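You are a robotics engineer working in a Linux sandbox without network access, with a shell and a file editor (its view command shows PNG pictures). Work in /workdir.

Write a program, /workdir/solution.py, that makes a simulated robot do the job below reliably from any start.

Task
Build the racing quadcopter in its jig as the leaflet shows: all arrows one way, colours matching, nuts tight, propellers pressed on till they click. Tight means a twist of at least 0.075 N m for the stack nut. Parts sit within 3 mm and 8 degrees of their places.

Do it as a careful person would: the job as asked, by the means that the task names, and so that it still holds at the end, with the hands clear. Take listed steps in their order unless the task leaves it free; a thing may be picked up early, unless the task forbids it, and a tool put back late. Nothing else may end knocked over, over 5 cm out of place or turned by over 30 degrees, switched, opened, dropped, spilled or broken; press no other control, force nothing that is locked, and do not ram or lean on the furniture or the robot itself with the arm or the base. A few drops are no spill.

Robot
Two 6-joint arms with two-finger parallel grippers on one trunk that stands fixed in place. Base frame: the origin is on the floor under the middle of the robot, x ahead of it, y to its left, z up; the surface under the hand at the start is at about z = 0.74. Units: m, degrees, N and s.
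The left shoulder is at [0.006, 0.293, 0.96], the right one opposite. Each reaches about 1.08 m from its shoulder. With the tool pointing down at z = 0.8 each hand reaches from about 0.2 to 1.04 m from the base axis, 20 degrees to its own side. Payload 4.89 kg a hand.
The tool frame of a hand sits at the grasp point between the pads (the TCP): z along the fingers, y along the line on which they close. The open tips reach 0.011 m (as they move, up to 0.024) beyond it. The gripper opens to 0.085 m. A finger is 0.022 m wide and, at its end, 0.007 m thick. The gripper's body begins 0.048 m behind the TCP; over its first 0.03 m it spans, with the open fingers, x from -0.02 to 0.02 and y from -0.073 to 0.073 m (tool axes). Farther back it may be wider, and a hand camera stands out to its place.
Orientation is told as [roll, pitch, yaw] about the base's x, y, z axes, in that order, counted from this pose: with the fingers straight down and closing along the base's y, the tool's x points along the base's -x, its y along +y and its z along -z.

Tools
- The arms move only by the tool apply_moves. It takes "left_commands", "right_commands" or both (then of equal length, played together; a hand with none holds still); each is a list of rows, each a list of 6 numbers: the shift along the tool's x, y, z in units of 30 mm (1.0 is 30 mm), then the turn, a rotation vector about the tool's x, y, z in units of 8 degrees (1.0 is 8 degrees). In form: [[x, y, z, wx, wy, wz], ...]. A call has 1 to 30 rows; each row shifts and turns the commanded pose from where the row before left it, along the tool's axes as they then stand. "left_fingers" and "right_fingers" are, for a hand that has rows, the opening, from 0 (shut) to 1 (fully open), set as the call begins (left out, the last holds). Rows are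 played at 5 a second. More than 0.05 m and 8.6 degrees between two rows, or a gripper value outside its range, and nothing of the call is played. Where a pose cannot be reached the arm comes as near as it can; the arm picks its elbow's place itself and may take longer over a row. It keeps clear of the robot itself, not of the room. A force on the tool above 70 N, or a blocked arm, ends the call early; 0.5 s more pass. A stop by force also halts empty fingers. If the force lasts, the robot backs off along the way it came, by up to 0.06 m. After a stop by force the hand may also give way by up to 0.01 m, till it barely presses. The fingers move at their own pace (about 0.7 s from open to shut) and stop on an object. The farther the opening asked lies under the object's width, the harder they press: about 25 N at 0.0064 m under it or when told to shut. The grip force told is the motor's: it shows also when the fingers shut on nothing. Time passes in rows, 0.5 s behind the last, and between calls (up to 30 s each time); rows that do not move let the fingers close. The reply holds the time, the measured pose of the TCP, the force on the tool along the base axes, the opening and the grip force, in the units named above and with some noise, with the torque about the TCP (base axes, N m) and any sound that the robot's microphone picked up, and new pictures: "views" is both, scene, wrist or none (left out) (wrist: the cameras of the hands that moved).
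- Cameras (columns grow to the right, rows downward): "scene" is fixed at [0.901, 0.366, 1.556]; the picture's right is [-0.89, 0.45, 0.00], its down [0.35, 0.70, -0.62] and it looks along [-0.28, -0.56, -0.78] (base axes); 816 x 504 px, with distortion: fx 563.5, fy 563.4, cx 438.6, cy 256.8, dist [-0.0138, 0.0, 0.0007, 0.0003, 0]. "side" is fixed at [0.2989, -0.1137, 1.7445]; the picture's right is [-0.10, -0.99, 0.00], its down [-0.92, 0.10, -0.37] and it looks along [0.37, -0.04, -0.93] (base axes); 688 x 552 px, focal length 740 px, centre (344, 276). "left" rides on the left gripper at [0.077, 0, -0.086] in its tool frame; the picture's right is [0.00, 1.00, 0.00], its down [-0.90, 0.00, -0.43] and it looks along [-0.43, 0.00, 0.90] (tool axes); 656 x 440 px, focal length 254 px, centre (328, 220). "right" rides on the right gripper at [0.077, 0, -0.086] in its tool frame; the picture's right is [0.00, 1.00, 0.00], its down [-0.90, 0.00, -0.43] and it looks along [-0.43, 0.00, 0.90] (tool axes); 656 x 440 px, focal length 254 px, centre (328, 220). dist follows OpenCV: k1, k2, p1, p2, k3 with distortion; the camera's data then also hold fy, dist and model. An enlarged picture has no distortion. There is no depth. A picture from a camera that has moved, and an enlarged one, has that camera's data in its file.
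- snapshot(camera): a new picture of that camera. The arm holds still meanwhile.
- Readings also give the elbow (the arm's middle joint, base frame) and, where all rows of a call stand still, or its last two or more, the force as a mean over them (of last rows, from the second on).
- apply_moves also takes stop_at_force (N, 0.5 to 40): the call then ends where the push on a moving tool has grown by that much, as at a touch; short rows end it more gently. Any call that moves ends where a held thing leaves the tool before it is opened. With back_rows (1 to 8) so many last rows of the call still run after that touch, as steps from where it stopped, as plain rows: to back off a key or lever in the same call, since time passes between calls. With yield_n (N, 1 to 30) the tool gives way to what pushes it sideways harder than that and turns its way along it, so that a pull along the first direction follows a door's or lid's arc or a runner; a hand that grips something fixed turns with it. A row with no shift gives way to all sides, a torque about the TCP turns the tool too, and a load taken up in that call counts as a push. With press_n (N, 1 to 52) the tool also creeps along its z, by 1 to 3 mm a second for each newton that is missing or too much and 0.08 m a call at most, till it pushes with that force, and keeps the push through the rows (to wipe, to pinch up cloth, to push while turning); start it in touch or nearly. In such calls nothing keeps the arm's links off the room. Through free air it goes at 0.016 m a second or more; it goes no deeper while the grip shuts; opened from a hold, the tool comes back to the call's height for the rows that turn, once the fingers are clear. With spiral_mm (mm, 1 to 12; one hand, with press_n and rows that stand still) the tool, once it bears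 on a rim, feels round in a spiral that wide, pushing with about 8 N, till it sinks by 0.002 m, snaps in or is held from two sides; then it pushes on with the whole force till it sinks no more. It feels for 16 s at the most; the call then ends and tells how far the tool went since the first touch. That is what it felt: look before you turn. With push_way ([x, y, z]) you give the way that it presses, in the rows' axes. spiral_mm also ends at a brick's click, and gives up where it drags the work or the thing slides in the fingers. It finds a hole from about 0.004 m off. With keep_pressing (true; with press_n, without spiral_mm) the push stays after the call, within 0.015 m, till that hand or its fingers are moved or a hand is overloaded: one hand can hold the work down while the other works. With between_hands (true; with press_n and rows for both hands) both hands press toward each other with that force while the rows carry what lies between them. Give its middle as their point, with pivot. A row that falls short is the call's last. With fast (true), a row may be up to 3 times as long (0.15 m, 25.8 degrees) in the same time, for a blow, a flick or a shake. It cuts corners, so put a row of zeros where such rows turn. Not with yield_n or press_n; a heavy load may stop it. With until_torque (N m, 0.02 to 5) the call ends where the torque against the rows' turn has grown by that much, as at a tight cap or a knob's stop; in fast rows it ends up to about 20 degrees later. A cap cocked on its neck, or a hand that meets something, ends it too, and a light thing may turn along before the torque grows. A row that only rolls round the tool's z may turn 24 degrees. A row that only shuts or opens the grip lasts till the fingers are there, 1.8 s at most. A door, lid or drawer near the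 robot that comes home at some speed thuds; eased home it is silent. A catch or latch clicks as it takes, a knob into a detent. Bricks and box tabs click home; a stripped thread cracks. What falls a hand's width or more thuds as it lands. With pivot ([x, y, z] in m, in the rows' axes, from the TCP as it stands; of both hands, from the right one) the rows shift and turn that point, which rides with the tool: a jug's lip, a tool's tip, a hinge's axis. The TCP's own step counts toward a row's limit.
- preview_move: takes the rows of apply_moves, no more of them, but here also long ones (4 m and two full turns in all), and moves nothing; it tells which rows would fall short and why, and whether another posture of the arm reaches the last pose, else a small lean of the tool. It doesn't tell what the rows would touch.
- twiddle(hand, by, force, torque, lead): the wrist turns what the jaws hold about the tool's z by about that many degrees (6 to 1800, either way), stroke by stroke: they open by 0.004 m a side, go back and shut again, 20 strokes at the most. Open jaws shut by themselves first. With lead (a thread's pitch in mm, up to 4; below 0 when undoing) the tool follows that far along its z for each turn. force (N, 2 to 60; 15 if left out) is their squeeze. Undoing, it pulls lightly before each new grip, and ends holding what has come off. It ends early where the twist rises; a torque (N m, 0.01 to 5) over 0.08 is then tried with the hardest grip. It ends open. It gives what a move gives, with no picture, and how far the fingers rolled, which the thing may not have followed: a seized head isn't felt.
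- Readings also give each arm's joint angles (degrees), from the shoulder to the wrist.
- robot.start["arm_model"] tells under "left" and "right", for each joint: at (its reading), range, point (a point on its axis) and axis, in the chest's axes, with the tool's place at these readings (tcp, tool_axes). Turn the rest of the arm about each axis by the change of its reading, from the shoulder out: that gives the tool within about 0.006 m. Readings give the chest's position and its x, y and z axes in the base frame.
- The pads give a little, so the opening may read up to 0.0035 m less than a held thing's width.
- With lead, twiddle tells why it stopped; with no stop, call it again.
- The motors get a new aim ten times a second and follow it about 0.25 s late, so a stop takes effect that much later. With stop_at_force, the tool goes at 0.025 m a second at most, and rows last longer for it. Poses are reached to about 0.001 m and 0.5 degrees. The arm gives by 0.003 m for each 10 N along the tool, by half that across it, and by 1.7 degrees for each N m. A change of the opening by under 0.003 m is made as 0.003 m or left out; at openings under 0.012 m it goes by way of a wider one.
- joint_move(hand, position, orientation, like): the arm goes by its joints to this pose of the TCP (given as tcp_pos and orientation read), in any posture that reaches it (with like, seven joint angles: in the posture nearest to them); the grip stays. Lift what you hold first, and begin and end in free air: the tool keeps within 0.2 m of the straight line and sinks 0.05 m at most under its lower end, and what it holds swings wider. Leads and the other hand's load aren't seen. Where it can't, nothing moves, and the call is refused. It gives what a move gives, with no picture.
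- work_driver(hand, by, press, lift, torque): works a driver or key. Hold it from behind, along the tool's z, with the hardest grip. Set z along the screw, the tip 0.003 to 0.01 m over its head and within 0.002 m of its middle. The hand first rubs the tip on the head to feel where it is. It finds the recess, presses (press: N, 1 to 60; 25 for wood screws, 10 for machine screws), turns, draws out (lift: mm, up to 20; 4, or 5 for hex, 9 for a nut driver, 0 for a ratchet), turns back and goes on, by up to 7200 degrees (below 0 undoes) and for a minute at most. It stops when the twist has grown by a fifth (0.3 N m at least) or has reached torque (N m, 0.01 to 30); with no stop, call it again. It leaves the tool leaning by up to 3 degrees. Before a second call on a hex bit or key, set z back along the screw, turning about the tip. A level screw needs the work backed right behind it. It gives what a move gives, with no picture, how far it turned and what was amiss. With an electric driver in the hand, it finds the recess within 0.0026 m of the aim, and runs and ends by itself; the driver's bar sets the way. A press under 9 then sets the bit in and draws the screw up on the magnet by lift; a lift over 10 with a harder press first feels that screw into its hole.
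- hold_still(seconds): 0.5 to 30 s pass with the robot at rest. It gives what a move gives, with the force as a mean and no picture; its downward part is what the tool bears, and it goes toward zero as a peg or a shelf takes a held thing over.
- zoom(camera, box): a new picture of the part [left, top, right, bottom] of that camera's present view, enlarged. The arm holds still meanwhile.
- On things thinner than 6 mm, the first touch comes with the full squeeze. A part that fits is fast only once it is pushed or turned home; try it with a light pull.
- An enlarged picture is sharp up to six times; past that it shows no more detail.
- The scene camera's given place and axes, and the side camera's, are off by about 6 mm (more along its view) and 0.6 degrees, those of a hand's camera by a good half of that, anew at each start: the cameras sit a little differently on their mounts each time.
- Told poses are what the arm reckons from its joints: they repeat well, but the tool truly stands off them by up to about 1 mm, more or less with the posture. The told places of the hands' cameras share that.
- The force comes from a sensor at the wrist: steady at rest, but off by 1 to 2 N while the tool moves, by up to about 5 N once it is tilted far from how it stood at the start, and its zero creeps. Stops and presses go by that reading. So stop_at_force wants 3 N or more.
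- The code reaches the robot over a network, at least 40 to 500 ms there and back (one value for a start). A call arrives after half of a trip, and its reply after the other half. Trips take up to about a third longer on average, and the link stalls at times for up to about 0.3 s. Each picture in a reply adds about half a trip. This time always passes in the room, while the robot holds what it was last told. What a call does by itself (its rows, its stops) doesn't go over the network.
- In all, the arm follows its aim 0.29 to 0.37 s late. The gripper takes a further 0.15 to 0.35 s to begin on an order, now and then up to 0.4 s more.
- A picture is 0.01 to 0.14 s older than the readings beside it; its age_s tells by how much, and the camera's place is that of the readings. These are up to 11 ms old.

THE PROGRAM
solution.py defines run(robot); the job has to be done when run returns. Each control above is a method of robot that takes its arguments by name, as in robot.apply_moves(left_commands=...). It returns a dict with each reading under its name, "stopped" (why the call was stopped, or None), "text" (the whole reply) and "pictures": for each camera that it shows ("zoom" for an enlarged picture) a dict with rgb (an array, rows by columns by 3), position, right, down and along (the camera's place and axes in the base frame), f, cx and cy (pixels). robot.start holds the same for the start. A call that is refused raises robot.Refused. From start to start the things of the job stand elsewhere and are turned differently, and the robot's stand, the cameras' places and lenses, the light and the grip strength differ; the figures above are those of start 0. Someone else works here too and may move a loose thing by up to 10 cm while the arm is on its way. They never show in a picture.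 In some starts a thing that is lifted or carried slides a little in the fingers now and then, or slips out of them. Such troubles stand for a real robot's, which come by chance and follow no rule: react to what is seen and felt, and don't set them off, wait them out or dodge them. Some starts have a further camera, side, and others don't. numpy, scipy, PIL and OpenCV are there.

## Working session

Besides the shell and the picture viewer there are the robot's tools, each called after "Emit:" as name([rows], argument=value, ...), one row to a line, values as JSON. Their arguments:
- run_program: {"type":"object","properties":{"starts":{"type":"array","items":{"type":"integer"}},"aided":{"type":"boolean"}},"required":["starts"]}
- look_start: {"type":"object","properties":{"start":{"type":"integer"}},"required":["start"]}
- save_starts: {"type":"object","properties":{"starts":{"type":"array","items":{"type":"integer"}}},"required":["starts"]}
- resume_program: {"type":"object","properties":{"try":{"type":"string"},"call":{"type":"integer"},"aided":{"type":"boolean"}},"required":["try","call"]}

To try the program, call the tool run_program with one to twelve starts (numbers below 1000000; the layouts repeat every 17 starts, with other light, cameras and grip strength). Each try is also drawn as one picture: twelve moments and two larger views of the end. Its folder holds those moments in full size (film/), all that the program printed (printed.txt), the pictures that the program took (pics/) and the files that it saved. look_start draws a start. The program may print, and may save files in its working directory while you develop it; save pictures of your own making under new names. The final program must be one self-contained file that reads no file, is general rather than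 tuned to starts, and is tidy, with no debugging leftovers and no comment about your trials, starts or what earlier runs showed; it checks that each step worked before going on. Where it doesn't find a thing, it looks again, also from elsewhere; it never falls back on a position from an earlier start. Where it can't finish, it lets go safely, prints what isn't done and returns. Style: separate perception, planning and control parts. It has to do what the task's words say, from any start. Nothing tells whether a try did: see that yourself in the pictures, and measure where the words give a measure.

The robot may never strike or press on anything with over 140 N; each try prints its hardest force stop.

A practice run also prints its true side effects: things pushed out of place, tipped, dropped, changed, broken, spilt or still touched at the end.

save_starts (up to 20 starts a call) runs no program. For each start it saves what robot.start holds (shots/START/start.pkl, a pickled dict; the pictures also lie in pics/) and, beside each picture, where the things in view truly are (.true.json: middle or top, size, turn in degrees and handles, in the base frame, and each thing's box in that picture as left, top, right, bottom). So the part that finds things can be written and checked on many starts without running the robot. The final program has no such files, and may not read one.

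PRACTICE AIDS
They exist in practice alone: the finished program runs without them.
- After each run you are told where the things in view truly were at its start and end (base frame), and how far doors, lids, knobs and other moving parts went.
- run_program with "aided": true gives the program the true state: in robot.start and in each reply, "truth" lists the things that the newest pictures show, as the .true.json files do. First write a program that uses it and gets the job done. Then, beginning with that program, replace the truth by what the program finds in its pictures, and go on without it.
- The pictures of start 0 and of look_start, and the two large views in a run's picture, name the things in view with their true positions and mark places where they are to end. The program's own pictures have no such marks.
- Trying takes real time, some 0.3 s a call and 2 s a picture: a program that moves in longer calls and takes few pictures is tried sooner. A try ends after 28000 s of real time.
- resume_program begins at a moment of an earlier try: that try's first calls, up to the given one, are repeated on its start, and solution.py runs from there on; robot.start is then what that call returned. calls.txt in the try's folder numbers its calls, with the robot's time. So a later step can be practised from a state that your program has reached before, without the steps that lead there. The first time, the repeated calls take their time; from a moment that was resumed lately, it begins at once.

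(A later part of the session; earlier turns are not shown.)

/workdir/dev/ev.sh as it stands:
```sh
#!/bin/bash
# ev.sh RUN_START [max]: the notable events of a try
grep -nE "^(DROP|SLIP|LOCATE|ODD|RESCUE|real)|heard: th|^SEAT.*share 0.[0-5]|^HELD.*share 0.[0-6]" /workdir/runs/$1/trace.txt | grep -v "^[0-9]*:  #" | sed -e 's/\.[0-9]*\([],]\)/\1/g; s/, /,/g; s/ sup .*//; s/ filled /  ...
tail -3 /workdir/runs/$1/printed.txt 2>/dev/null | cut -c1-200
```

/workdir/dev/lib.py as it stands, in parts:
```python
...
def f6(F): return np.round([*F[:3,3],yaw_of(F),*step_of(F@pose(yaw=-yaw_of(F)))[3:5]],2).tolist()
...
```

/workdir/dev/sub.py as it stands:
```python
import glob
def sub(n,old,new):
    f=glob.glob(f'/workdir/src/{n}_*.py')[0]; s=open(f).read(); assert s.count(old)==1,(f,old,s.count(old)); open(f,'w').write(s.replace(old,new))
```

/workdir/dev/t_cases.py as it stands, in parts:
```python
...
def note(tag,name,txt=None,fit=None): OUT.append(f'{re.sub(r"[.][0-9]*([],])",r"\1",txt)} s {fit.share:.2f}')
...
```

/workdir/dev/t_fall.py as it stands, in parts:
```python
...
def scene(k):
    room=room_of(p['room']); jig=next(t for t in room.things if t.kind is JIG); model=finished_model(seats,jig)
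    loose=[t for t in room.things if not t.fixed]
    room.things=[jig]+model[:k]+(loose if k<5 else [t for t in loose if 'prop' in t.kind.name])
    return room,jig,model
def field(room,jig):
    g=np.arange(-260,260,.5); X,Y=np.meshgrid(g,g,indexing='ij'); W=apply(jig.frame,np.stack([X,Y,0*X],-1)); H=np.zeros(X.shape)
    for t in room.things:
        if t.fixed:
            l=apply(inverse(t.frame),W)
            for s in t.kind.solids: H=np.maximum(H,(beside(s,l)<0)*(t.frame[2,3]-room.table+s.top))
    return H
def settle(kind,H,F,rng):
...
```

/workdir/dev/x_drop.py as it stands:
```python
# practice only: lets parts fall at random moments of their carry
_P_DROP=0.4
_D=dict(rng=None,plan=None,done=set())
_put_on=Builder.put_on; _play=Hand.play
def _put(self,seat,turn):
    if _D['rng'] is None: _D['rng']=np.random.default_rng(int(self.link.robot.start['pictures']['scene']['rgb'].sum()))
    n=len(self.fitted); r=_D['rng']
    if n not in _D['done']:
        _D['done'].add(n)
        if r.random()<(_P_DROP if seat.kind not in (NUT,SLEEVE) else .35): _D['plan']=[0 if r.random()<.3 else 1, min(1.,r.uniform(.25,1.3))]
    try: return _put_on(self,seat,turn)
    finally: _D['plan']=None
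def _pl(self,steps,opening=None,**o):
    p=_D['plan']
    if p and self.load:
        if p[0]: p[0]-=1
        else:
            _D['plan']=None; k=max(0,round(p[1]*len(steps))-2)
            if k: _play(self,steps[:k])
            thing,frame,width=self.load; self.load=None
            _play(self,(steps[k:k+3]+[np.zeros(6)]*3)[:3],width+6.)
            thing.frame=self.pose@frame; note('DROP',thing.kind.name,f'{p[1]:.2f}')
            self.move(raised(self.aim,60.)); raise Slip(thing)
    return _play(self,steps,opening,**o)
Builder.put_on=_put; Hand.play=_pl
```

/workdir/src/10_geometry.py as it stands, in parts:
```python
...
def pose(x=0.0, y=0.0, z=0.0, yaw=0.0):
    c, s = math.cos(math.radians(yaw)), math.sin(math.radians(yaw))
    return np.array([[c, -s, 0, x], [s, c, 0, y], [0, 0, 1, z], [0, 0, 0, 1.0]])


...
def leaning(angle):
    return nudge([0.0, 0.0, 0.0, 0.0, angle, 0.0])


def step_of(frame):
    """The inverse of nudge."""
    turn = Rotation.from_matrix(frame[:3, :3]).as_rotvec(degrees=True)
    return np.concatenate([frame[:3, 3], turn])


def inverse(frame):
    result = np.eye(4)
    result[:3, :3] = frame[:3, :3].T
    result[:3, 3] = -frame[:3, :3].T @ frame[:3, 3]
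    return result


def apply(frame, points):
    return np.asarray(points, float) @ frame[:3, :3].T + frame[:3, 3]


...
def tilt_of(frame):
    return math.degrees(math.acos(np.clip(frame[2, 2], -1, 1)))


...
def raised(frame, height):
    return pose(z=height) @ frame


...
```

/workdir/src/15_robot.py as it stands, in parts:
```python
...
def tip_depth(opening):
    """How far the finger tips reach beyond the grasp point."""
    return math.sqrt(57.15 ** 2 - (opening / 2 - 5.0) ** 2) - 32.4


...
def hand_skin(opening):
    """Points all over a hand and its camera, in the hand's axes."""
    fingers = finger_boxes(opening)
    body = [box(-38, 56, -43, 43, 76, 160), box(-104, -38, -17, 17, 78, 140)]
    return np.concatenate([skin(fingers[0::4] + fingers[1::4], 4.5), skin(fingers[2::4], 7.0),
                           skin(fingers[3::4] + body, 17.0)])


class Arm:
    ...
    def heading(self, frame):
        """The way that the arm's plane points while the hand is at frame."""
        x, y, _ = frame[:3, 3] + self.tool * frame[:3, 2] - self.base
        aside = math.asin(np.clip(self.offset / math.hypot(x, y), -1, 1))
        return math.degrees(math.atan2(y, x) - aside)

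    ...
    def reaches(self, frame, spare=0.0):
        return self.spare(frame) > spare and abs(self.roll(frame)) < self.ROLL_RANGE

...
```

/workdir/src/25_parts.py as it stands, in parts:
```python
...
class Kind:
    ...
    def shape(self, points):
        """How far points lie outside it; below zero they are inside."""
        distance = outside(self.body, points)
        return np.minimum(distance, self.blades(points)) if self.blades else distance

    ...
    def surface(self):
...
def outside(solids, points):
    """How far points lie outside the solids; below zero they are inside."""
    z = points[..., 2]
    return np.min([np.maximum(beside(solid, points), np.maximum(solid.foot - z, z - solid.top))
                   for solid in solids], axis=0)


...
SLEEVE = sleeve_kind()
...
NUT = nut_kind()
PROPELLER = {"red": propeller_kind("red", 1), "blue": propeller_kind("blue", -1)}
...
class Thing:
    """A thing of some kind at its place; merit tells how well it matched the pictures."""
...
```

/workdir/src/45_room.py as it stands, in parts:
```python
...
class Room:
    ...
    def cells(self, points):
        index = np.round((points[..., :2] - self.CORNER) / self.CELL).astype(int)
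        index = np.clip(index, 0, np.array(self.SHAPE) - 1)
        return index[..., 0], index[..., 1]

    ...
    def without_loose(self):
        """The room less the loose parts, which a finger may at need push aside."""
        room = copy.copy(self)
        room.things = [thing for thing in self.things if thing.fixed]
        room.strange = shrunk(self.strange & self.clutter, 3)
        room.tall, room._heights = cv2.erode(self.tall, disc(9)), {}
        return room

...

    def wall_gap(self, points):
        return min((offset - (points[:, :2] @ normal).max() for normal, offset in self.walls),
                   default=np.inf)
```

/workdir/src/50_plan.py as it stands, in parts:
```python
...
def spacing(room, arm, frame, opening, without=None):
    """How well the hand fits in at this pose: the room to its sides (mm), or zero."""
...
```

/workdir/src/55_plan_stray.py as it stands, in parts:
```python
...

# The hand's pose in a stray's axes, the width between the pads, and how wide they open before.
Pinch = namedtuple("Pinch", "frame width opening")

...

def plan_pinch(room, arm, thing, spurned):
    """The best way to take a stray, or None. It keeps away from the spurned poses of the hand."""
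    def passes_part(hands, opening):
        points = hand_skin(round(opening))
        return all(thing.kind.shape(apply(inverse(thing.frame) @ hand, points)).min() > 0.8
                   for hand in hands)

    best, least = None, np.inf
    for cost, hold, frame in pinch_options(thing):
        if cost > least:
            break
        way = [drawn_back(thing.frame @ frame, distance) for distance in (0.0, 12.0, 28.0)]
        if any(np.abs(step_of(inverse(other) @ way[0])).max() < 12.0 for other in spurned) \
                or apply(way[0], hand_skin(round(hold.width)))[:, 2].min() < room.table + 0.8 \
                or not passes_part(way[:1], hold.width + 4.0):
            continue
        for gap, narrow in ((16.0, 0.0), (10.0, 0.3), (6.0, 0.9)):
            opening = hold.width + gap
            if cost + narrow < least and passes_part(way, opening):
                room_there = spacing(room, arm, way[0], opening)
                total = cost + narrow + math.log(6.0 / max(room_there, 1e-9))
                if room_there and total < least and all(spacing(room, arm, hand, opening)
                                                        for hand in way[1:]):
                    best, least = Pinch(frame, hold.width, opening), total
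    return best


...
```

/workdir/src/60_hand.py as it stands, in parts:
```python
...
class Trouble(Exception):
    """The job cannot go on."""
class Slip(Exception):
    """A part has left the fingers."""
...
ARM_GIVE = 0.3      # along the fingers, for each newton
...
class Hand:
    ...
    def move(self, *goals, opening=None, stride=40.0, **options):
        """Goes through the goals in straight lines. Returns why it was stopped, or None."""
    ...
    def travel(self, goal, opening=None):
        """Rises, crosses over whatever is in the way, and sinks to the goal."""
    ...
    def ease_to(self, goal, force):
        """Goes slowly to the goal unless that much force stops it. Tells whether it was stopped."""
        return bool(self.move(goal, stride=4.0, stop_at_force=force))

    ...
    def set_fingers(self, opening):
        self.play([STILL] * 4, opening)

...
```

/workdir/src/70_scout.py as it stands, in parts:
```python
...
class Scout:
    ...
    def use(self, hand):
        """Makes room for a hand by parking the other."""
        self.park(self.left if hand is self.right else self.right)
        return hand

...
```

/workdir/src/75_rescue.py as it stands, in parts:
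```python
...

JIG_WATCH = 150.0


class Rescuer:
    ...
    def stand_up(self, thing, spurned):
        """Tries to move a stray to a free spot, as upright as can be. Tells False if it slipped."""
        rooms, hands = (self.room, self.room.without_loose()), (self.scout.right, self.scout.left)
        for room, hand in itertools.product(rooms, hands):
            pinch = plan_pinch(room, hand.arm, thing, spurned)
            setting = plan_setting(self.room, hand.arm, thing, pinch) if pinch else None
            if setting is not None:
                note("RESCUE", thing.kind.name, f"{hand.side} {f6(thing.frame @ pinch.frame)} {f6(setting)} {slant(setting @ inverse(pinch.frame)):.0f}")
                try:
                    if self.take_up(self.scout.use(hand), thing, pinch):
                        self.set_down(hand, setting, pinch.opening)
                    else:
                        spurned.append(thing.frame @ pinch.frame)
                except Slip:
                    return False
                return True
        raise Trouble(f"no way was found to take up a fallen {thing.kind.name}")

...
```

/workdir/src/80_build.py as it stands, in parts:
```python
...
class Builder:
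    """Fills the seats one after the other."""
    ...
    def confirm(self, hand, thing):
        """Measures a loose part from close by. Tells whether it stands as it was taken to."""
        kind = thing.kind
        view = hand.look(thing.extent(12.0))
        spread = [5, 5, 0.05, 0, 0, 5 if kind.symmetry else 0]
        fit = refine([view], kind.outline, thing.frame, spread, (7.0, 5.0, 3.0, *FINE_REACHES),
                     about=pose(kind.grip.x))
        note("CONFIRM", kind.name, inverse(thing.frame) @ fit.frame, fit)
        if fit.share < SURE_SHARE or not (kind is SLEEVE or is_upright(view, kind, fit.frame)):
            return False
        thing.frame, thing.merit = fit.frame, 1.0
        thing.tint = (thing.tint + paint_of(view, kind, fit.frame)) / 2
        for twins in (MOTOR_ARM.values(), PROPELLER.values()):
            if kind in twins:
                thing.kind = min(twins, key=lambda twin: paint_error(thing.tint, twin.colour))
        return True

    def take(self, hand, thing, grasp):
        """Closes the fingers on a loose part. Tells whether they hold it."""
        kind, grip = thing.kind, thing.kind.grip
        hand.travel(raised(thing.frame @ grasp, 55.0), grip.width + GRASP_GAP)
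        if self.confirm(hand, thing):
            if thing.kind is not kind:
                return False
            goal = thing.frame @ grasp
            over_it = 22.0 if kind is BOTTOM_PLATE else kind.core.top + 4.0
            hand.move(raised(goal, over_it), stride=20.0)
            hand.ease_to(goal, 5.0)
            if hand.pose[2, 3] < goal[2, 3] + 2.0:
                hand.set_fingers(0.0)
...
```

View /tmp/m.png

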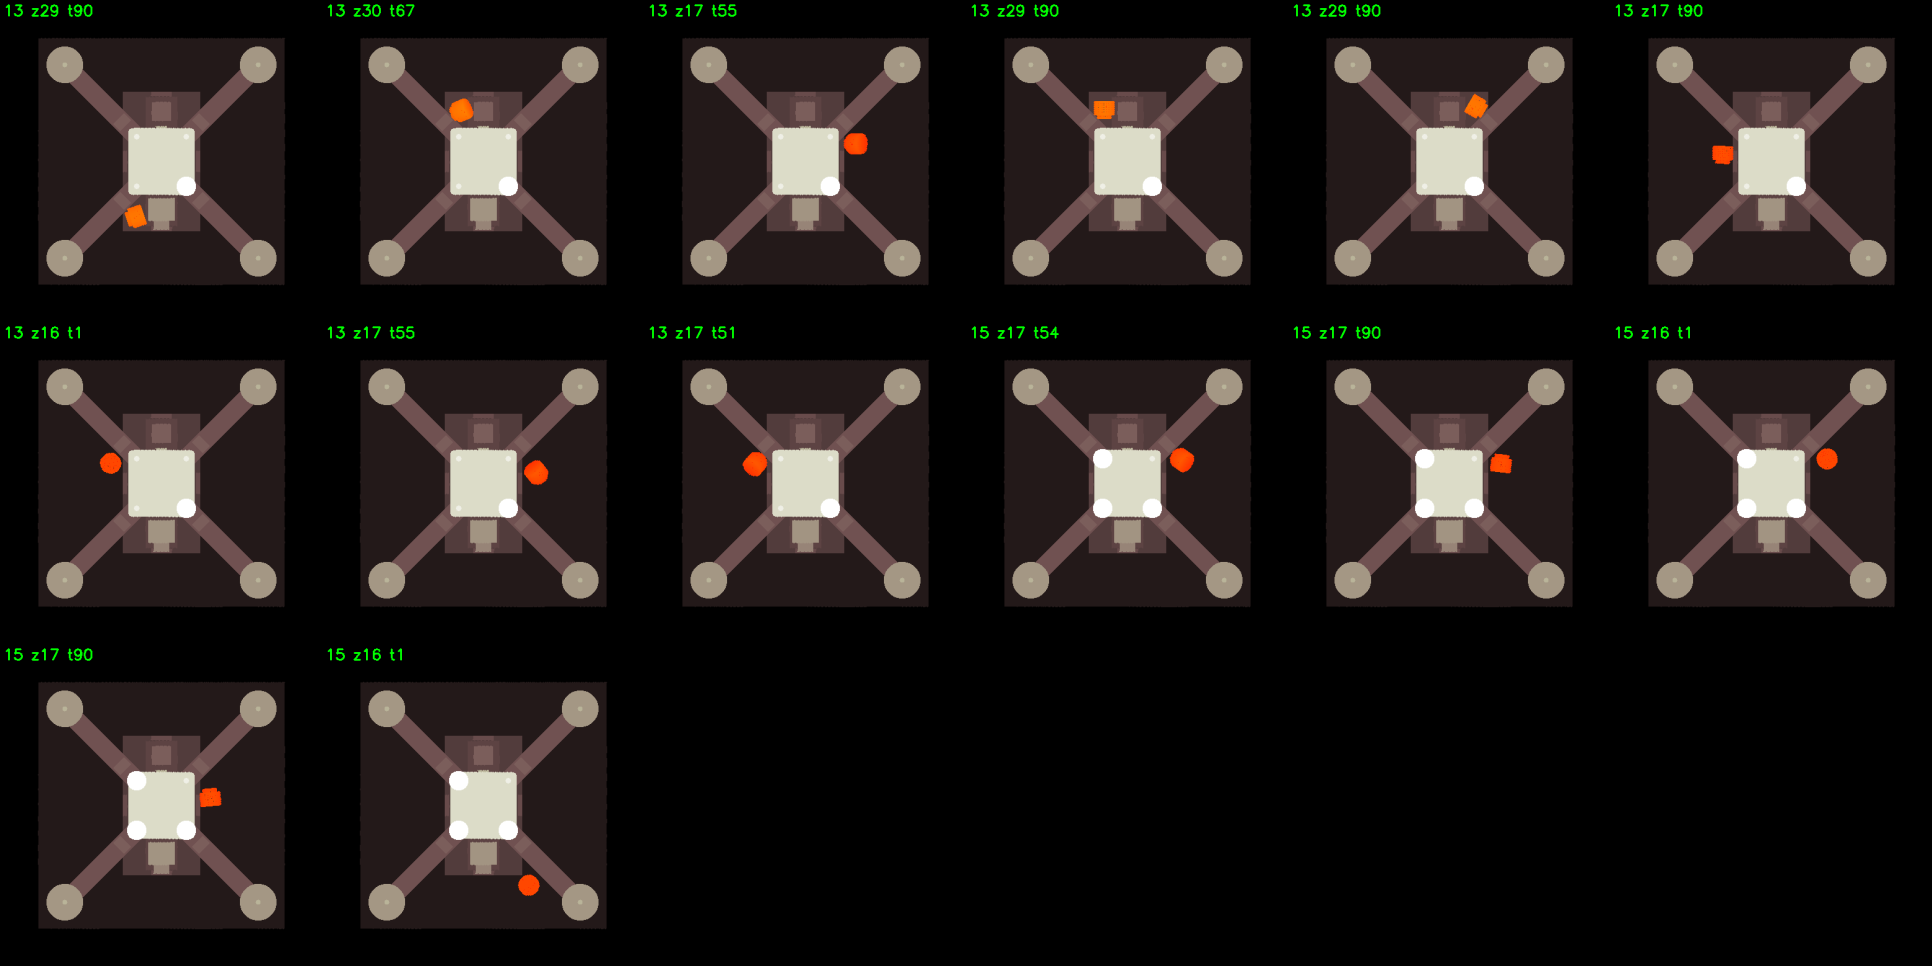

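```bash
cd /workdir && python3 - <<'E'
exec(open('dev/sub.py').read())
sub(45,'''    def wall_gap(self, points):''','''    def clearance(self, points):
        """How far each of the points lies outside all that stands on the table."""
        heights = self.heights(0.0)[self.cells(points)]
        return np.min([np.where(heights > 0.0, points[:, 2] - self.table - heights, np.inf),
                       *(outside(thing.kind.solids, apply(inverse(thing.frame), points))
                         for thing in self.things)], axis=0)

    def wall_gap(self, points):''')
sub(55,'''
# The hand's pose in a stray's axes,''','''DRAG_WAYS = [length * pose(yaw=turn)[:3, 0] for turn in range(0, 360, 15) for length in (12, 24, 38)]
# The spots of the shut finger tips that may rest on a stray, each with the hand's lean.
DRAG_RESTS = [(x, y, lean) for x, lean in ((0, 0), (7, 0), (-7, 0), (11, 20), (-11, -20))
              for y in (0.0, 3.5, -3.5)]

# The hand's pose in a stray's axes,''')
sub(55,'''def plan_pinch(room, arm, thing, spurned):
    """The best way to take a stray, or None. It keeps away from the spurned poses of the hand."""
''','''def is_among(hand, others):
    return any(np.abs(step_of(inverse(other) @ hand)).max() < 12.0 for other in others)


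def plan_pinch(room, arm, thing, spurned):
    """The best way to take a stray, or None. It keeps away from the spurned poses of the hand."""
''')
sub(55,'''        if any(np.abs(step_of(inverse(other) @ way[0])).max() < 12.0 for other in spurned) \\
''','''        if is_among(way[0], spurned) \\
''')
s=open('src/55_plan_stray.py').read()
s+='''

def drag_ways(room, points):
    """The level shifts that nothing bars to a stray's points, the one to the openest place first."""
    least = min(room.clearance(points).min(), 0.0) - 1.0
    ways = [way for way in DRAG_WAYS if all(room.clearance(points + share * way).min() > least
                                            for share in np.linspace(0.1, 1.0, 7))]
    return sorted(ways, key=lambda way: -room.clearance(points + way + [0, 0, 12]).clip(max=14).sum())


def plan_drag(room, arm, thing, spurned):
    """Where shut fingers can rest on a stray, and the shift that drags it into the open; or None."""
    points = apply(thing.frame, thing.kind.surface.points)
    tops = points[np.argsort(0.3 * np.hypot(*(points - thing.middle)[:, :2].T) - points[:, 2])]
    hands = [pose(*top, arm.heading(thing.frame) + roll) @ leaning(lean) @ pose(-x, -y, tip_depth(0))
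             for top in tops[[0, 8, 20, 45, 90]] for x, y, lean in DRAG_RESTS
             for roll in range(-150, 151, 15)]
    hands = [hand for hand in hands if not is_among(hand, spurned)
             and spacing(room, arm, raised(hand, -1.5), 0.0)
             and thing.kind.shape(apply(inverse(thing.frame) @ hand, hand_skin(0))).min() > -1.0]
    for way in drag_ways(room, points[:500])[:24]:
        for least in (2.5, 1.2):
            for hand in hands:
                if all(spacing(room, arm, pose(*share * way) @ raised(hand, -1.5), 0.0) >= least
                       for share in np.linspace(0.0, 1.0, 6)):
                    return hand, way
    return None
'''
open('src/55_plan_stray.py','w').write(s)
sub(75,'''                    return False
                return True
        raise Trouble(f"no way was found to take up a fallen {thing.kind.name}")
''','''                    return False
                return True
        for room, hand in itertools.product(rooms, hands):
            plan = plan_drag(room, hand.arm, thing, spurned)
            if plan:
                note("DRAG", thing.kind.name, f"{hand.side} {f6(plan[0])} {plan[1].round().tolist()}")
                self.drag(self.scout.use(hand), *plan)
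                spurned.append(plan[0])
                return True
        raise Trouble(f"no way was found to take up a fallen {thing.kind.name}")

    def drag(self, hand, start, way):
        """Rests the shut fingers on a stray and draws it along."""
        hand.travel(raised(start, 25.0), 0.0)
        hand.settle(raised(start, 8.0), [0.0, 0.0, -tip_depth(0.0)])
        hand.ease_to(raised(start, -2.0), 3.0)
        low = raised(hand.aim, -ARM_GIVE * DRAG_FORCE)
        hand.move(low, pose(*way) @ low, stride=3.0, stop_at_force=3.0 * DRAG_FORCE)
        hand.move(raised(hand.aim, 6.0), raised(hand.aim, 60.0), stride=12.0)
''')
sub(75,'''JIG_WATCH = 150.0
''','''JIG_WATCH = 150.0
DRAG_FORCE = 4.0
''')
sub(75,'''        """Tries to move a stray to a free spot, as upright as can be. Tells False if it slipped."""
''','''        """Tries to move a stray to a free spot, as upright as can be, or at least into the open.

        Tells False if it slipped."""
''')
E
cat > dev/t_drag.py <<'E'
exec(open('/workdir/dev/t_fall.py').read().split("if __name__")[0])
for k in map(int,sys.argv[1].split(',')):
    room,jig,model=scene(k); H=field(room,jig); kind=seats[k].kind; out=[]
    for r in pickle.load(open(f'/tmp/fall_{k}.pkl','rb')):
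        if r[2]>=0: continue
        F=r[3]; s=''; t=time.time()
        for step in range(3):
            thing=Thing(kind,jig.frame@F)
            plan=next(filter(None,(plan_drag(x,arms[0],thing,[]) for x in (room,room.without_loose()))),None)
            if not plan: s+='X'; break
            s+='%d/%d'%(np.linalg.norm(plan[1]),tilt_of(plan[0]))
            F=settle(kind,H,inverse(jig.frame)@pose(*plan[1])@thing.frame,np.random.default_rng(0))
            if plan_pinch(room.without_loose(),arms[0],Thing(kind,jig.frame@F),[]): s+='+'; break
            s+=','
        out.append(f'{r[1]}:{s}')
    print(k,kind.name,*out,flush=True)
E
export OMP_NUM_THREADS=1 OPENBLAS_NUM_THREADS=1
(python3 dev/t_drag.py 5,7,13,17 > /tmp/f1.txt 2>&1 &) ; (python3 dev/t_drag.py 10,19,9,15 > /tmp/f2.txt 2>&1 &) ; sleep 330; cat /tmp/f1.txt /tmp/f2.txt | cut -c1-250
```

```text
5 speed controller 13:38/0+
7 spacer sleeve 2:38/0+ 3:38/19+ 4:38/19+ 6:38/0+ 10:38/19+ 15:38/0+
13 stack nut 0:38/0+ 3:38/0+ 6:24/0+ 7:38/0+ 10:38/0+ 11:38/0+ 13:38/0+ 14:12/0+ 15:38/0+
17 blue propeller 1:38/0,38/0+ 7:38/0,38/0+ 8:38/0+ 9:38/0+ 13:38/0+
10 flight controller 5:38/0,38/0+
19 blue propeller 0:24/0,38/0+ 1:38/0+ 2:X 4:24/0+ 5:38/0,12/0+ 6:24/0+ 8:38/0,24/0+ 9:38/0+ 10:38/0+ 11:24/0+ 14:38/0+ 15:38/0,38/0+
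9 spacer sleeve 4:38/19+ 5:38/0+ 6:38/0+ 9:38/0+ 14:24/0+
15 stack nut 1:24/0+ 2:24/0+ 11:24/0+ 13:24/0+ 14:38/0+
```

```bash
cd /workdir && cat > dev/x_nook.py <<'E'
# practice only: leaves parts in awkward places on and beside the jig
_P_NOOK=0.3
_K=dict(rng=None,done=set()); _put_on2=Builder.put_on
def _put2(self,seat,turn):
    if _K['rng'] is None: _K['rng']=np.random.default_rng(7+int(self.link.robot.start['pictures']['scene']['rgb'].sum()))
    n=len(self.fitted); r=_K['rng']; hand=self.hand; kind=seat.kind
    if n not in _K['done']:
        _K['done'].add(n)
        small=kind in (NUT,SLEEVE); prop=kind in PROPELLER.values()
        if r.random()<(_P_NOOK*1.3 if small or prop else _P_NOOK*.7):
            s=r.choice([-1,1],2)
            if small: x,y=[(42,20),(8,42),(18,42),(63,40),(60,12)][r.integers(5)]; yaw=r.uniform(0,360)
            elif prop: x,y,yaw=[(50,109,0),(109,40,90),(60,55,r.uniform(0,180)),(0,60,0)][r.integers(4)]
            else: x,y,yaw=r.uniform(0,60),r.uniform(0,60),r.uniform(0,360)
            for more in (0,180,90,-90):
                goal=self.scout.jig.frame@pose(s[0]*x,s[1]*y,0,yaw+more)@pose(-kind.grip.x)@inverse(hand.load.frame)
                if hand.arm.reaches(goal,15) and abs(hand.arm.roll(goal))<120: break
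            hand.travel(raised(goal,92.)); hand.ease_to(raised(goal,3.),2.5)
            thing,frame,width=hand.load; hand.load=None
            hand.move(raised(hand.aim,3.)); hand.set_fingers(width+5.)
            thing.frame=hand.pose@frame; note('DROP',kind.name,f'nook {s[0]*x:.0f} {s[1]*y:.0f} z {thing.frame[2,3]-self.room.table:.0f}')
            hand.move(raised(hand.aim,70.)); raise Slip(thing)
    return _put_on2(self,seat,turn)
Builder.put_on=_put2
E
sed -i 's/^_P_DROP=0.4/_P_DROP=0.25/; s/else .35)/else .2)/' dev/x_drop.py
sed -i 's/\^(DROP|SLIP|LOCATE|ODD|RESCUE|real)/^(DROP|SLIP|LOCATE|ODD|RESCUE|DRAG|ERROR|real)|^THREAD.* [3-9]\\./' dev/ev.sh
python3 dev/build.py dev/trace.py dev/x_cases.py dev/x_drop.py dev/x_nook.py; awk 'length>100 && !/note\(/{print FILENAME": "FNR}' src/*.py
```

```text
built 2744 lines
src/55_plan_stray.py: 11
src/55_plan_stray.py: 112
src/55_plan_stray.py: 116
src/55_plan_stray.py: 120
src/55_plan_stray.py: 123
```

Emit:
run_program(starts=[60,73,74,75])

```text
start 60: the program ran to its end; ended at 2441 s after 986 calls; force stops 2, the hardest at 81 N; side effects: none; picture: runs/030_start60/film.png
truly, at the start (base frame, m): bottom plate middle [0.818, -0.223, 0.766], turned -92.0 degrees; motor arm middle [0.565, 0.004, 0.755], turned -79.0 degrees; spacer sleeve middle [0.509, -0.249, 0.746], turned 32.0 degrees; motor arm middle [0.68, 0.047, 0.755], turned 177.0 degrees; spacer sleeve middle [0.798, 0.042, 0.746], turned -54.0 degrees; motor arm middle [0.874, 0.043, 0.755], turned -58.0 degrees; spacer sleeve middle [0.786, -0.113, 0.746], turned -14.0 degrees; motor arm middle [0.676, -0.1, 0.755], turned 111.0 degrees; spacer sleeve middle [0.632, 0.095, 0.746], turned 145.0 degrees; speed controller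 middle [0.944, -0.07, 0.744], turned -89.0 degrees; flight controller middle [0.678, -0.441, 0.746], turned 109.0 degrees; top plate middle [0.773, -0.483, 0.747], turned 17.0 degrees; push-on propeller middle [0.506, -0.614, 0.746], turned -43.0 degrees; stack nut middle [0.48, -0.363, 0.746], turned 85.0 degrees; push-on propeller middle [0.479, -0.469, 0.746], turned -22.0 degrees; stack nut middle [0.634, -0.512, 0.746], turned -35.0 degrees
truly, at the end (base frame, m): bottom plate middle [0.713, -0.149, 0.773], turned -31.0 degrees; motor arm middle [0.772, -0.136, 0.76], turned 10.0 degrees; spacer sleeve middle [0.738, -0.141, 0.766], turned 92.0 degrees; motor arm middle [0.694, -0.087, 0.761], turned 105.0 degrees; spacer sleeve middle [0.684, -0.155, 0.772], turned -10.0 degrees; motor arm middle [0.65, -0.163, 0.774], turned -167.0 degrees; spacer sleeve middle [0.718, -0.175, 0.771], turned 175.0 degrees; motor arm middle [0.726, -0.21, 0.766], turned -76.0 degrees; spacer sleeve middle [0.704, -0.121, 0.768], turned -180.0 degrees; speed controller middle [0.71, -0.149, 0.759], turned -31.0 degrees; flight controller middle [0.712, -0.147, 0.781], turned -31.0 degrees; top plate middle [0.713, -0.147, 0.784], turned -31.0 degrees; push-on propeller middle [0.506, -0.614, 0.746], turned -43.0 degrees; stack nut middle [0.741, -0.139, 0.795], turned 154.0 degrees; push-on propeller middle [0.479, -0.469, 0.746], turned -22.0 degrees; stack nut middle [0.72, -0.173, 0.8], turned 60.0 degrees
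Stopped by Trouble('the right arm was stopped on its way: stopped in row 2 (right hand): the force on the tool passed its limit at 81 N (the readings are from after the stop); the commanded pose is now the measured one'). Not fitted: stack nut, red propeller, blue propeller, red propeller, blue propeller.

start 73: the program ran to its end; ended at 1124 s after 595 calls; force stops 0; side effects: none; picture: runs/030_start73/film.png
truly, at the start (base frame, m): bottom plate middle [0.882, -0.218, 0.766], turned -109.0 degrees; motor arm middle [0.745, 0.101, 0.755], turned 11.0 degrees; spacer sleeve middle [0.789, -0.029, 0.746], turned -163.0 degrees; motor arm middle [0.518, -0.078, 0.755], turned 173.0 degrees; spacer sleeve middle [0.522, -0.353, 0.746], turned 123.0 degrees; motor arm middle [0.929, -0.044, 0.755], turned -48.0 degrees; spacer sleeve middle [0.588, -0.262, 0.746], turned 91.0 degrees; motor arm middle [0.691, -0.111, 0.755], turned 162.0 degrees; spacer sleeve middle [0.595, -0.146, 0.746], turned -133.0 degrees; speed controller middle [0.88, -0.333, 0.744], turned -114.0 degrees; flight controller middle [0.824, -0.442, 0.746], turned -95.0 degrees; top plate middle [0.547, -0.44, 0.747], turned -17.0 degrees; push-on propeller middle [0.633, -0.584, 0.746], turned -3.0 degrees; stack nut middle [0.554, -0.246, 0.746], turned 171.0 degrees; push-on propeller middle [0.485, -0.59, 0.746], turned 31.0 degrees; stack nut middle [0.711, -0.392, 0.746], turned 139.0 degrees
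truly, at the end (base frame, m): bottom plate middle [0.714, -0.284, 0.788], turned -103.0 degrees; motor arm middle [0.748, -0.335, 0.78], turned -57.0 degrees; spacer sleeve middle [0.789, -0.029, 0.746], turned -163.0 degrees; motor arm middle [0.769, -0.248, 0.78], turned 32.0 degrees; spacer sleeve middle [0.522, -0.353, 0.746], turned 123.0 degrees; motor arm middle [0.681, -0.227, 0.78], turned 122.0 degrees; spacer sleeve middle [0.73, -0.305, 0.784], turned -60.0 degrees; motor arm middle [0.661, -0.315, 0.78], turned -148.0 degrees; spacer sleeve middle [0.725, -0.326, 0.768], turned -47.0 degrees; speed controller middle [0.714, -0.282, 0.774], turned -103.0 degrees; flight controller middle [0.824, -0.442, 0.746], turned -95.0 degrees; top plate middle [0.547, -0.44, 0.747], turned -17.0 degrees; push-on propeller middle [0.633, -0.584, 0.746], turned -3.0 degrees; stack nut middle [0.554, -0.246, 0.746], turned 171.0 degrees; push-on propeller middle [0.485, -0.59, 0.746], turned 31.0 degrees; stack nut middle [0.711, -0.392, 0.746], turned 139.0 degrees
Stopped by Trouble('a spacer sleeve was not found'). Not fitted: spacer sleeve, spacer sleeve, spacer sleeve, flight controller, top plate, stack nut, stack nut, stack nut, stack nut, red propeller, blue propeller, red propeller, blue propeller.

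start 74: the program ran to its end; ended at 3381 s after 1391 calls; force stops 0; side effects: none; picture: runs/030_start74/film.png
truly, at the start (base frame, m): bottom plate middle [0.822, -0.196, 0.766], turned -97.0 degrees; motor arm middle [0.497, 0.218, 0.755], turned 51.0 degrees; spacer sleeve middle [0.605, 0.115, 0.746], turned 170.0 degrees; motor arm middle [0.718, 0.1, 0.755], turned 78.0 degrees; spacer sleeve middle [0.957, 0.043, 0.746], turned 178.0 degrees; motor arm middle [0.896, 0.174, 0.755], turned -44.0 degrees; spacer sleeve middle [0.545, -0.032, 0.746], turned 163.0 degrees; motor arm middle [0.79, 0.137, 0.755], turned 81.0 degrees; spacer sleeve middle [0.555, 0.07, 0.746], turned -35.0 degrees; speed controller middle [0.684, -0.388, 0.744], turned 157.0 degrees; flight controller middle [0.638, -0.038, 0.746], turned -116.0 degrees; top plate middle [0.512, -0.566, 0.747], turned 14.0 degrees; push-on propeller middle [0.547, -0.324, 0.746], turned 172.0 degrees; stack nut middle [0.483, -0.111, 0.746], turned -53.0 degrees; push-on propeller middle [0.464, -0.447, 0.746], turned -110.0 degrees; stack nut middle [0.49, -0.067, 0.746], turned -125.0 degrees
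truly, at the end (base frame, m): bottom plate middle [0.682, -0.276, 0.782], turned -112.0 degrees; motor arm middle [0.709, -0.329, 0.764], turned -65.0 degrees; spacer sleeve middle [0.671, -0.248, 0.784], turned 19.0 degrees; motor arm middle [0.626, -0.299, 0.765], turned -154.0 degrees; spacer sleeve middle [0.708, -0.262, 0.782], turned 154.0 degrees; motor arm middle [0.659, -0.215, 0.785], turned 112.0 degrees; spacer sleeve middle [0.694, -0.298, 0.774], turned 142.0 degrees; motor arm middle [0.742, -0.25, 0.78], turned 20.0 degrees; spacer sleeve middle [0.657, -0.284, 0.775], turned -70.0 degrees; speed controller middle [0.683, -0.271, 0.769], turned -111.0 degrees; flight controller middle [0.683, -0.275, 0.79], turned -111.0 degrees; top plate middle [0.683, -0.276, 0.794], turned -111.0 degrees; push-on propeller middle [0.641, -0.175, 0.807], turned 112.0 degrees; stack nut middle [0.671, -0.254, 0.813], turned -69.0 degrees; push-on propeller middle [0.584, -0.323, 0.772], turned -154.0 degrees; stack nut middle [0.656, -0.291, 0.804], turned -146.0 degrees
Stopped by Trouble('a blue propeller could not be fitted'). Not fitted: blue propeller.

start 75: the program ran to its end; ended at 2648 s after 1091 calls; force stops 0; side effects: none; picture: runs/030_start75/film.png
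truly, at the start (base frame, m): bottom plate middle [0.878, -0.094, 0.766], turned -99.0 degrees; motor arm middle [0.6, 0.07, 0.755], turned 83.0 degrees; spacer sleeve middle [0.489, -0.202, 0.746], turned -167.0 degrees; motor arm middle [0.792, 0.035, 0.755], turned 75.0 degrees; spacer sleeve middle [0.548, -0.173, 0.746], turned -29.0 degrees; motor arm middle [0.701, 0.159, 0.755], turned -7.0 degrees; spacer sleeve middle [0.51, -0.093, 0.746], turned 59.0 degrees; motor arm middle [0.966, 0.027, 0.755], turned 173.0 degrees; spacer sleeve middle [0.846, -0.272, 0.746], turned -8.0 degrees; speed controller middle [0.746, -0.078, 0.744], turned 164.0 degrees; flight controller middle [0.815, -0.375, 0.746], turned -138.0 degrees; top plate middle [0.806, -0.467, 0.747], turned -179.0 degrees; push-on propeller middle [0.545, -0.634, 0.746], turned 37.0 degrees; stack nut middle [0.722, -0.377, 0.746], turned 146.0 degrees; push-on propeller middle [0.528, -0.415, 0.746], turned 72.0 degrees; stack nut middle [0.622, -0.125, 0.746], turned 48.0 degrees
truly, at the end (base frame, m): bottom plate middle [0.714, -0.234, 0.788], turned -104.0 degrees; motor arm middle [0.748, -0.285, 0.78], turned -58.0 degrees; spacer sleeve middle [0.7, -0.207, 0.784], turned 179.0 degrees; motor arm middle [0.661, -0.264, 0.78], turned -148.0 degrees; spacer sleeve middle [0.69, -0.246, 0.784], turned -5.0 degrees; motor arm middle [0.681, -0.177, 0.78], turned 123.0 degrees; spacer sleeve middle [0.739, -0.217, 0.784], turned 20.0 degrees; motor arm middle [0.768, -0.198, 0.78], turned 33.0 degrees; spacer sleeve middle [0.729, -0.256, 0.784], turned -4.0 degrees; speed controller middle [0.715, -0.231, 0.774], turned -104.0 degrees; flight controller middle [0.715, -0.231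, 0.796], turned -104.0 degrees; top plate middle [0.715, -0.231, 0.799], turned -104.0 degrees; push-on propeller middle [0.655, -0.138, 0.795], turned 123.0 degrees; stack nut middle [0.729, -0.256, 0.814], turned 160.0 degrees; push-on propeller middle [0.621, -0.289, 0.795], turned -148.0 degrees; stack nut middle [0.7, -0.207, 0.814], turned -9.0 degrees
```

```bash
cd /workdir; ls runs | tail -8; cat dev/ev.sh; wc -l src/*.py; dev/ev.sh 030_start60 80 | cut -c1-220
```

```text
029_start60
029_start69
029_start71
029_start72
030_start60
030_start73
030_start74
030_start75
#!/bin/bash
# ev.sh RUN_START [max]: the notable events of a try
grep -nE "^(DROP|SLIP|LOCATE|ODD|RESCUE|DRAG|ERROR|real)|^THREAD.* [3-9]\.|heard: th|^SEAT.*share 0.[0-5]|^HELD.*share 0.[0-6]" /workdir/runs/$1/trace.txt | grep -v "^[0-9]*:  #" | sed -e 's/\.[0-9]*\([],]\)/\1/g; s/, /,/g; s/ sup .*//; s/ filled / f /; s/ edges / e /; s/ before / b /;s/ share / s /' | cut -c1-130 | head -${2:-60}
tail -3 /workdir/runs/$1/printed.txt 2>/dev/null | cut -c1-200
    16 src/00_head.py
    71 src/10_geometry.py
   128 src/15_robot.py
    94 src/20_outline.py
   339 src/25_parts.py
   156 src/30_edges.py
    48 src/35_measure.py
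   147 src/40_search.py
   238 src/45_room.py
   230 src/47_stray.py
   173 src/50_plan.py
   135 src/55_plan_stray.py
   153 src/60_hand.py
   155 src/70_scout.py
   145 src/75_rescue.py
   380 src/80_build.py
  2608 total
110:DROP bottom plate nook -46 -30 z 30
112:SLIP bottom plate [644,-269,770,87,0,0]
120:LOCATE bottom plate [646,-267,766,89,0,9] tilt 10 e 0.83 f 0.76 b 0.05 s 0.88
122:RESCUE bottom plate right [652,-228,798,89,0,9] [680,-624,773,-30,0,0] 0
142:LOCATE bottom plate [646,-603,740,-30,0,-0] tilt 1 e 0.94 f 1.21 b 0.00 s 0.92
222:DROP blue motor arm nook 36 -41 z 31
224:SLIP blue motor arm [533,-237,772,-39,-0,0]
232:LOCATE blue motor arm [530,-239,740,-35,-2,-11] tilt 12 e 0.42 f 0.83 b 0.09 s 0.85
234:RESCUE blue motor arm right [614,-302,791,-5,-1,-1] [710,-93,774,17,-2,7] 2
251:LOCATE blue motor arm [590,-78,739,-20,-0,-0] tilt 1 e 0.39 f 0.70 b 0.12 s 0.86
311:DROP red motor arm 0.55
313:SLIP red motor arm [610,-166,797,28,0,0]
321:LOCATE red motor arm [619,-114,740,9,-0,-0] tilt 1 e 0.36 f 0.75 b 0.00 s 0.83
336:LOCATE red motor arm [555,-133,738,10,0,-0] tilt 0 e 0.45 f 0.87 b 0.00 s 0.91
380:DROP blue motor arm 0.69
382:SLIP blue motor arm [688,-257,837,70,-0,-0]
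390:LOCATE blue motor arm [711,-232,755,90,-7,1] tilt 8 e 0.27 f 0.82 b 0.00 s 0.80
392:RESCUE blue motor arm right [709,-121,772,75,2,-1] [720,-24,771,20,2,-7] 2
412:LOCATE blue motor arm [630,-85,739,34,0,-0] tilt 0 e 0.52 f 1.17 b 0.00 s 0.90
540:DROP spacer sleeve nook -42 20 z 39
542:SLIP spacer sleeve [695,-245,779,-6,-0,-0]
550:LOCATE spacer sleeve [695,-244,775,172,122,125] tilt 176 e 0.53 f 0.19 b 0.29 s 0.93
552:DRAG spacer sleeve right [693,-238,799,-70,0,0] [19,33,0]
567:LOCATE spacer sleeve [706,-227,757,39,-91,-7] tilt 92 e 0.38 f 0.74 b 0.16 s 0.87
569:RESCUE spacer sleeve right [707,-216,779,-85,7,5] [690,-122,768,14,2,-11] 68
589:LOCATE spacer sleeve [712,-117,746,-164,22,-86] tilt 89 e 0.49 f 0.79 b 0.00 s 0.98
591:RESCUE spacer sleeve right [699,-121,768,14,-0,0] [703,-103,764,84,-63,6] 26
611:LOCATE spacer sleeve [704,-114,751,136,-128,125] tilt 179 e 0.58 f 0.63 b 0.00 s 0.95
680:DROP spacer sleeve nook -63 -40 z 30
682:SLIP spacer sleeve [640,-210,770,-115,0,0]
690:LOCATE spacer sleeve [648,-205,750,159,0,-3] tilt 4 e 0.52 f 0.69 b 0.04 s 0.91
692:RESCUE spacer sleeve right [653,-196,777,54,-7,2] [692,-117,768,14,-1,3] 6
713:LOCATE spacer sleeve [683,-119,751,-100,-109,141] tilt 179 e 0.57 f 0.67 b 0.00 s 0.93
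725:DROP spacer sleeve 0.58
727:SLIP spacer sleeve [686,-216,823,-9,-0,-0]
735:LOCATE spacer sleeve [681,-182,756,119,-15,-90] tilt 92 e 0.45 f 0.63 b 0.03 s 0.91
737:RESCUE spacer sleeve right [689,-180,774,168,-5,19] [685,-103,763,84,-63,6] 6
757:LOCATE spacer sleeve [686,-114,752,32,-24,178] tilt 180 e 0.56 f 0.65 b 0.00 s 0.94
798:DROP flight controller nook -53 -38 z 37
800:SLIP flight controller [641,-220,777,-68,0,-0]
808:LOCATE flight controller [643,-220,772,-68,-5,-1] tilt 5 e 0.33 f 1.22 b 0.25 s 0.86
810:RESCUE flight controller right [642,-217,800,-68,-5,-1] [648,-83,768,18,0,0] 0
830:LOCATE flight controller [650,-82,740,18,-0,-0] tilt 0 e 0.45 f 1.50 b 0.00 s 0.94
843:DROP flight controller 1.00
845:SLIP flight controller [712,-291,830,-102,-0,-0]
853:LOCATE flight controller [749,-290,749,-176,-0,-0] tilt 0 e 0.41 f 0.80 b 0.06 s 0.94
855:RESCUE flight controller right [749,-290,778,3,-0,-0] [809,-120,768,12,0,0] 0
875:LOCATE flight controller [809,-119,740,-167,-0,-0] tilt 0 e 0.40 f 1.50 b 0.00 s 0.91
917:DROP top plate 0.98
919:SLIP top plate [652,-329,828,-102,-0,-0]
927:LOCATE top plate [648,-404,760,158,-165,38] tilt 170 e 0.56 f 1.28 b 0.06 s 0.96
929:RESCUE top plate right [649,-391,767,-94,-10,-0] [648,-69,778,88,-75,2] 84
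950:LOCATE top plate [651,-75,765,91,84,1] tilt 84 e 0.44 f 0.71 b 0.00 s 0.95
952:RESCUE top plate right [651,-90,778,91,14,0] [666,-73,760,87,-63,2] 6
972:LOCATE top plate [666,-88,740,87,0,-0] tilt 1 e 0.32 f 1.33 b 0.00 s 0.88
1011:DROP stack nut 0.35
1013:SLIP stack nut [479,-360,777,0,-0,-0]
1025:ODD stack nut [[481,-360],[265,-290],[279,-175],[863,177]]
1033:LOCATE stack nut [481,-360,741,-123,-1,-1] tilt 2 e 0.44 f 0.99 b 0.00 s 0.98
1046:SLIP stack nut [479,-359,777,-123,-0,-0]
1058:ODD stack nut [[481,-360],[265,-290],[279,-175],[863,177]]
1066:LOCATE stack nut [481,-360,740,57,-0,-0] tilt 1 e 0.44 f 0.99 b 0.00 s 0.97
1114:DROP stack nut nook -63 -40 z 29
1116:SLIP stack nut [640,-210,769,57,-0,-0]
1124:LOCATE stack nut [643,-209,749,56,2,-5] tilt 6 e 0.26 f 0.72 b 0.12 s 0.88
1126:DRAG stack nut right [648,-206,787,-143,0,0] [37,10,0]
1142:LOCATE stack nut [676,-202,750,-100,-5,2] tilt 6 e 0.40 f 1.02 b 0.01 s 0.92
1144:RESCUE stack nut right [676,-202,777,-115,4,-2] [704,-119,767,14,-1,7] 2
1164:LOCATE stack nut [702,-118,740,127,0,-0] tilt 1 e 0.44 f 1.02 b 0.00 s 0.99
1257:SEAT stack nut [0,-0,0,0,0,0] s 0.18
1265:LOCATE stack nut [689,-265,808,9,6,1] tilt 7 e 0.37 f 1.07 b 0.13 s 0.90
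1267:RESCUE stack nut right [688,-265,835,-65,-2,-2] [699,-120,767,14,1,-7] 2
1275:ERROR Traceback (most recent call last):
1305:real 2419
Stopped by Trouble('the right arm was stopped on its way: stopped in row 2 (right hand): the force on the tool passed its limit at 81 N (the readings are from after the stop); the commanded pose is no
```

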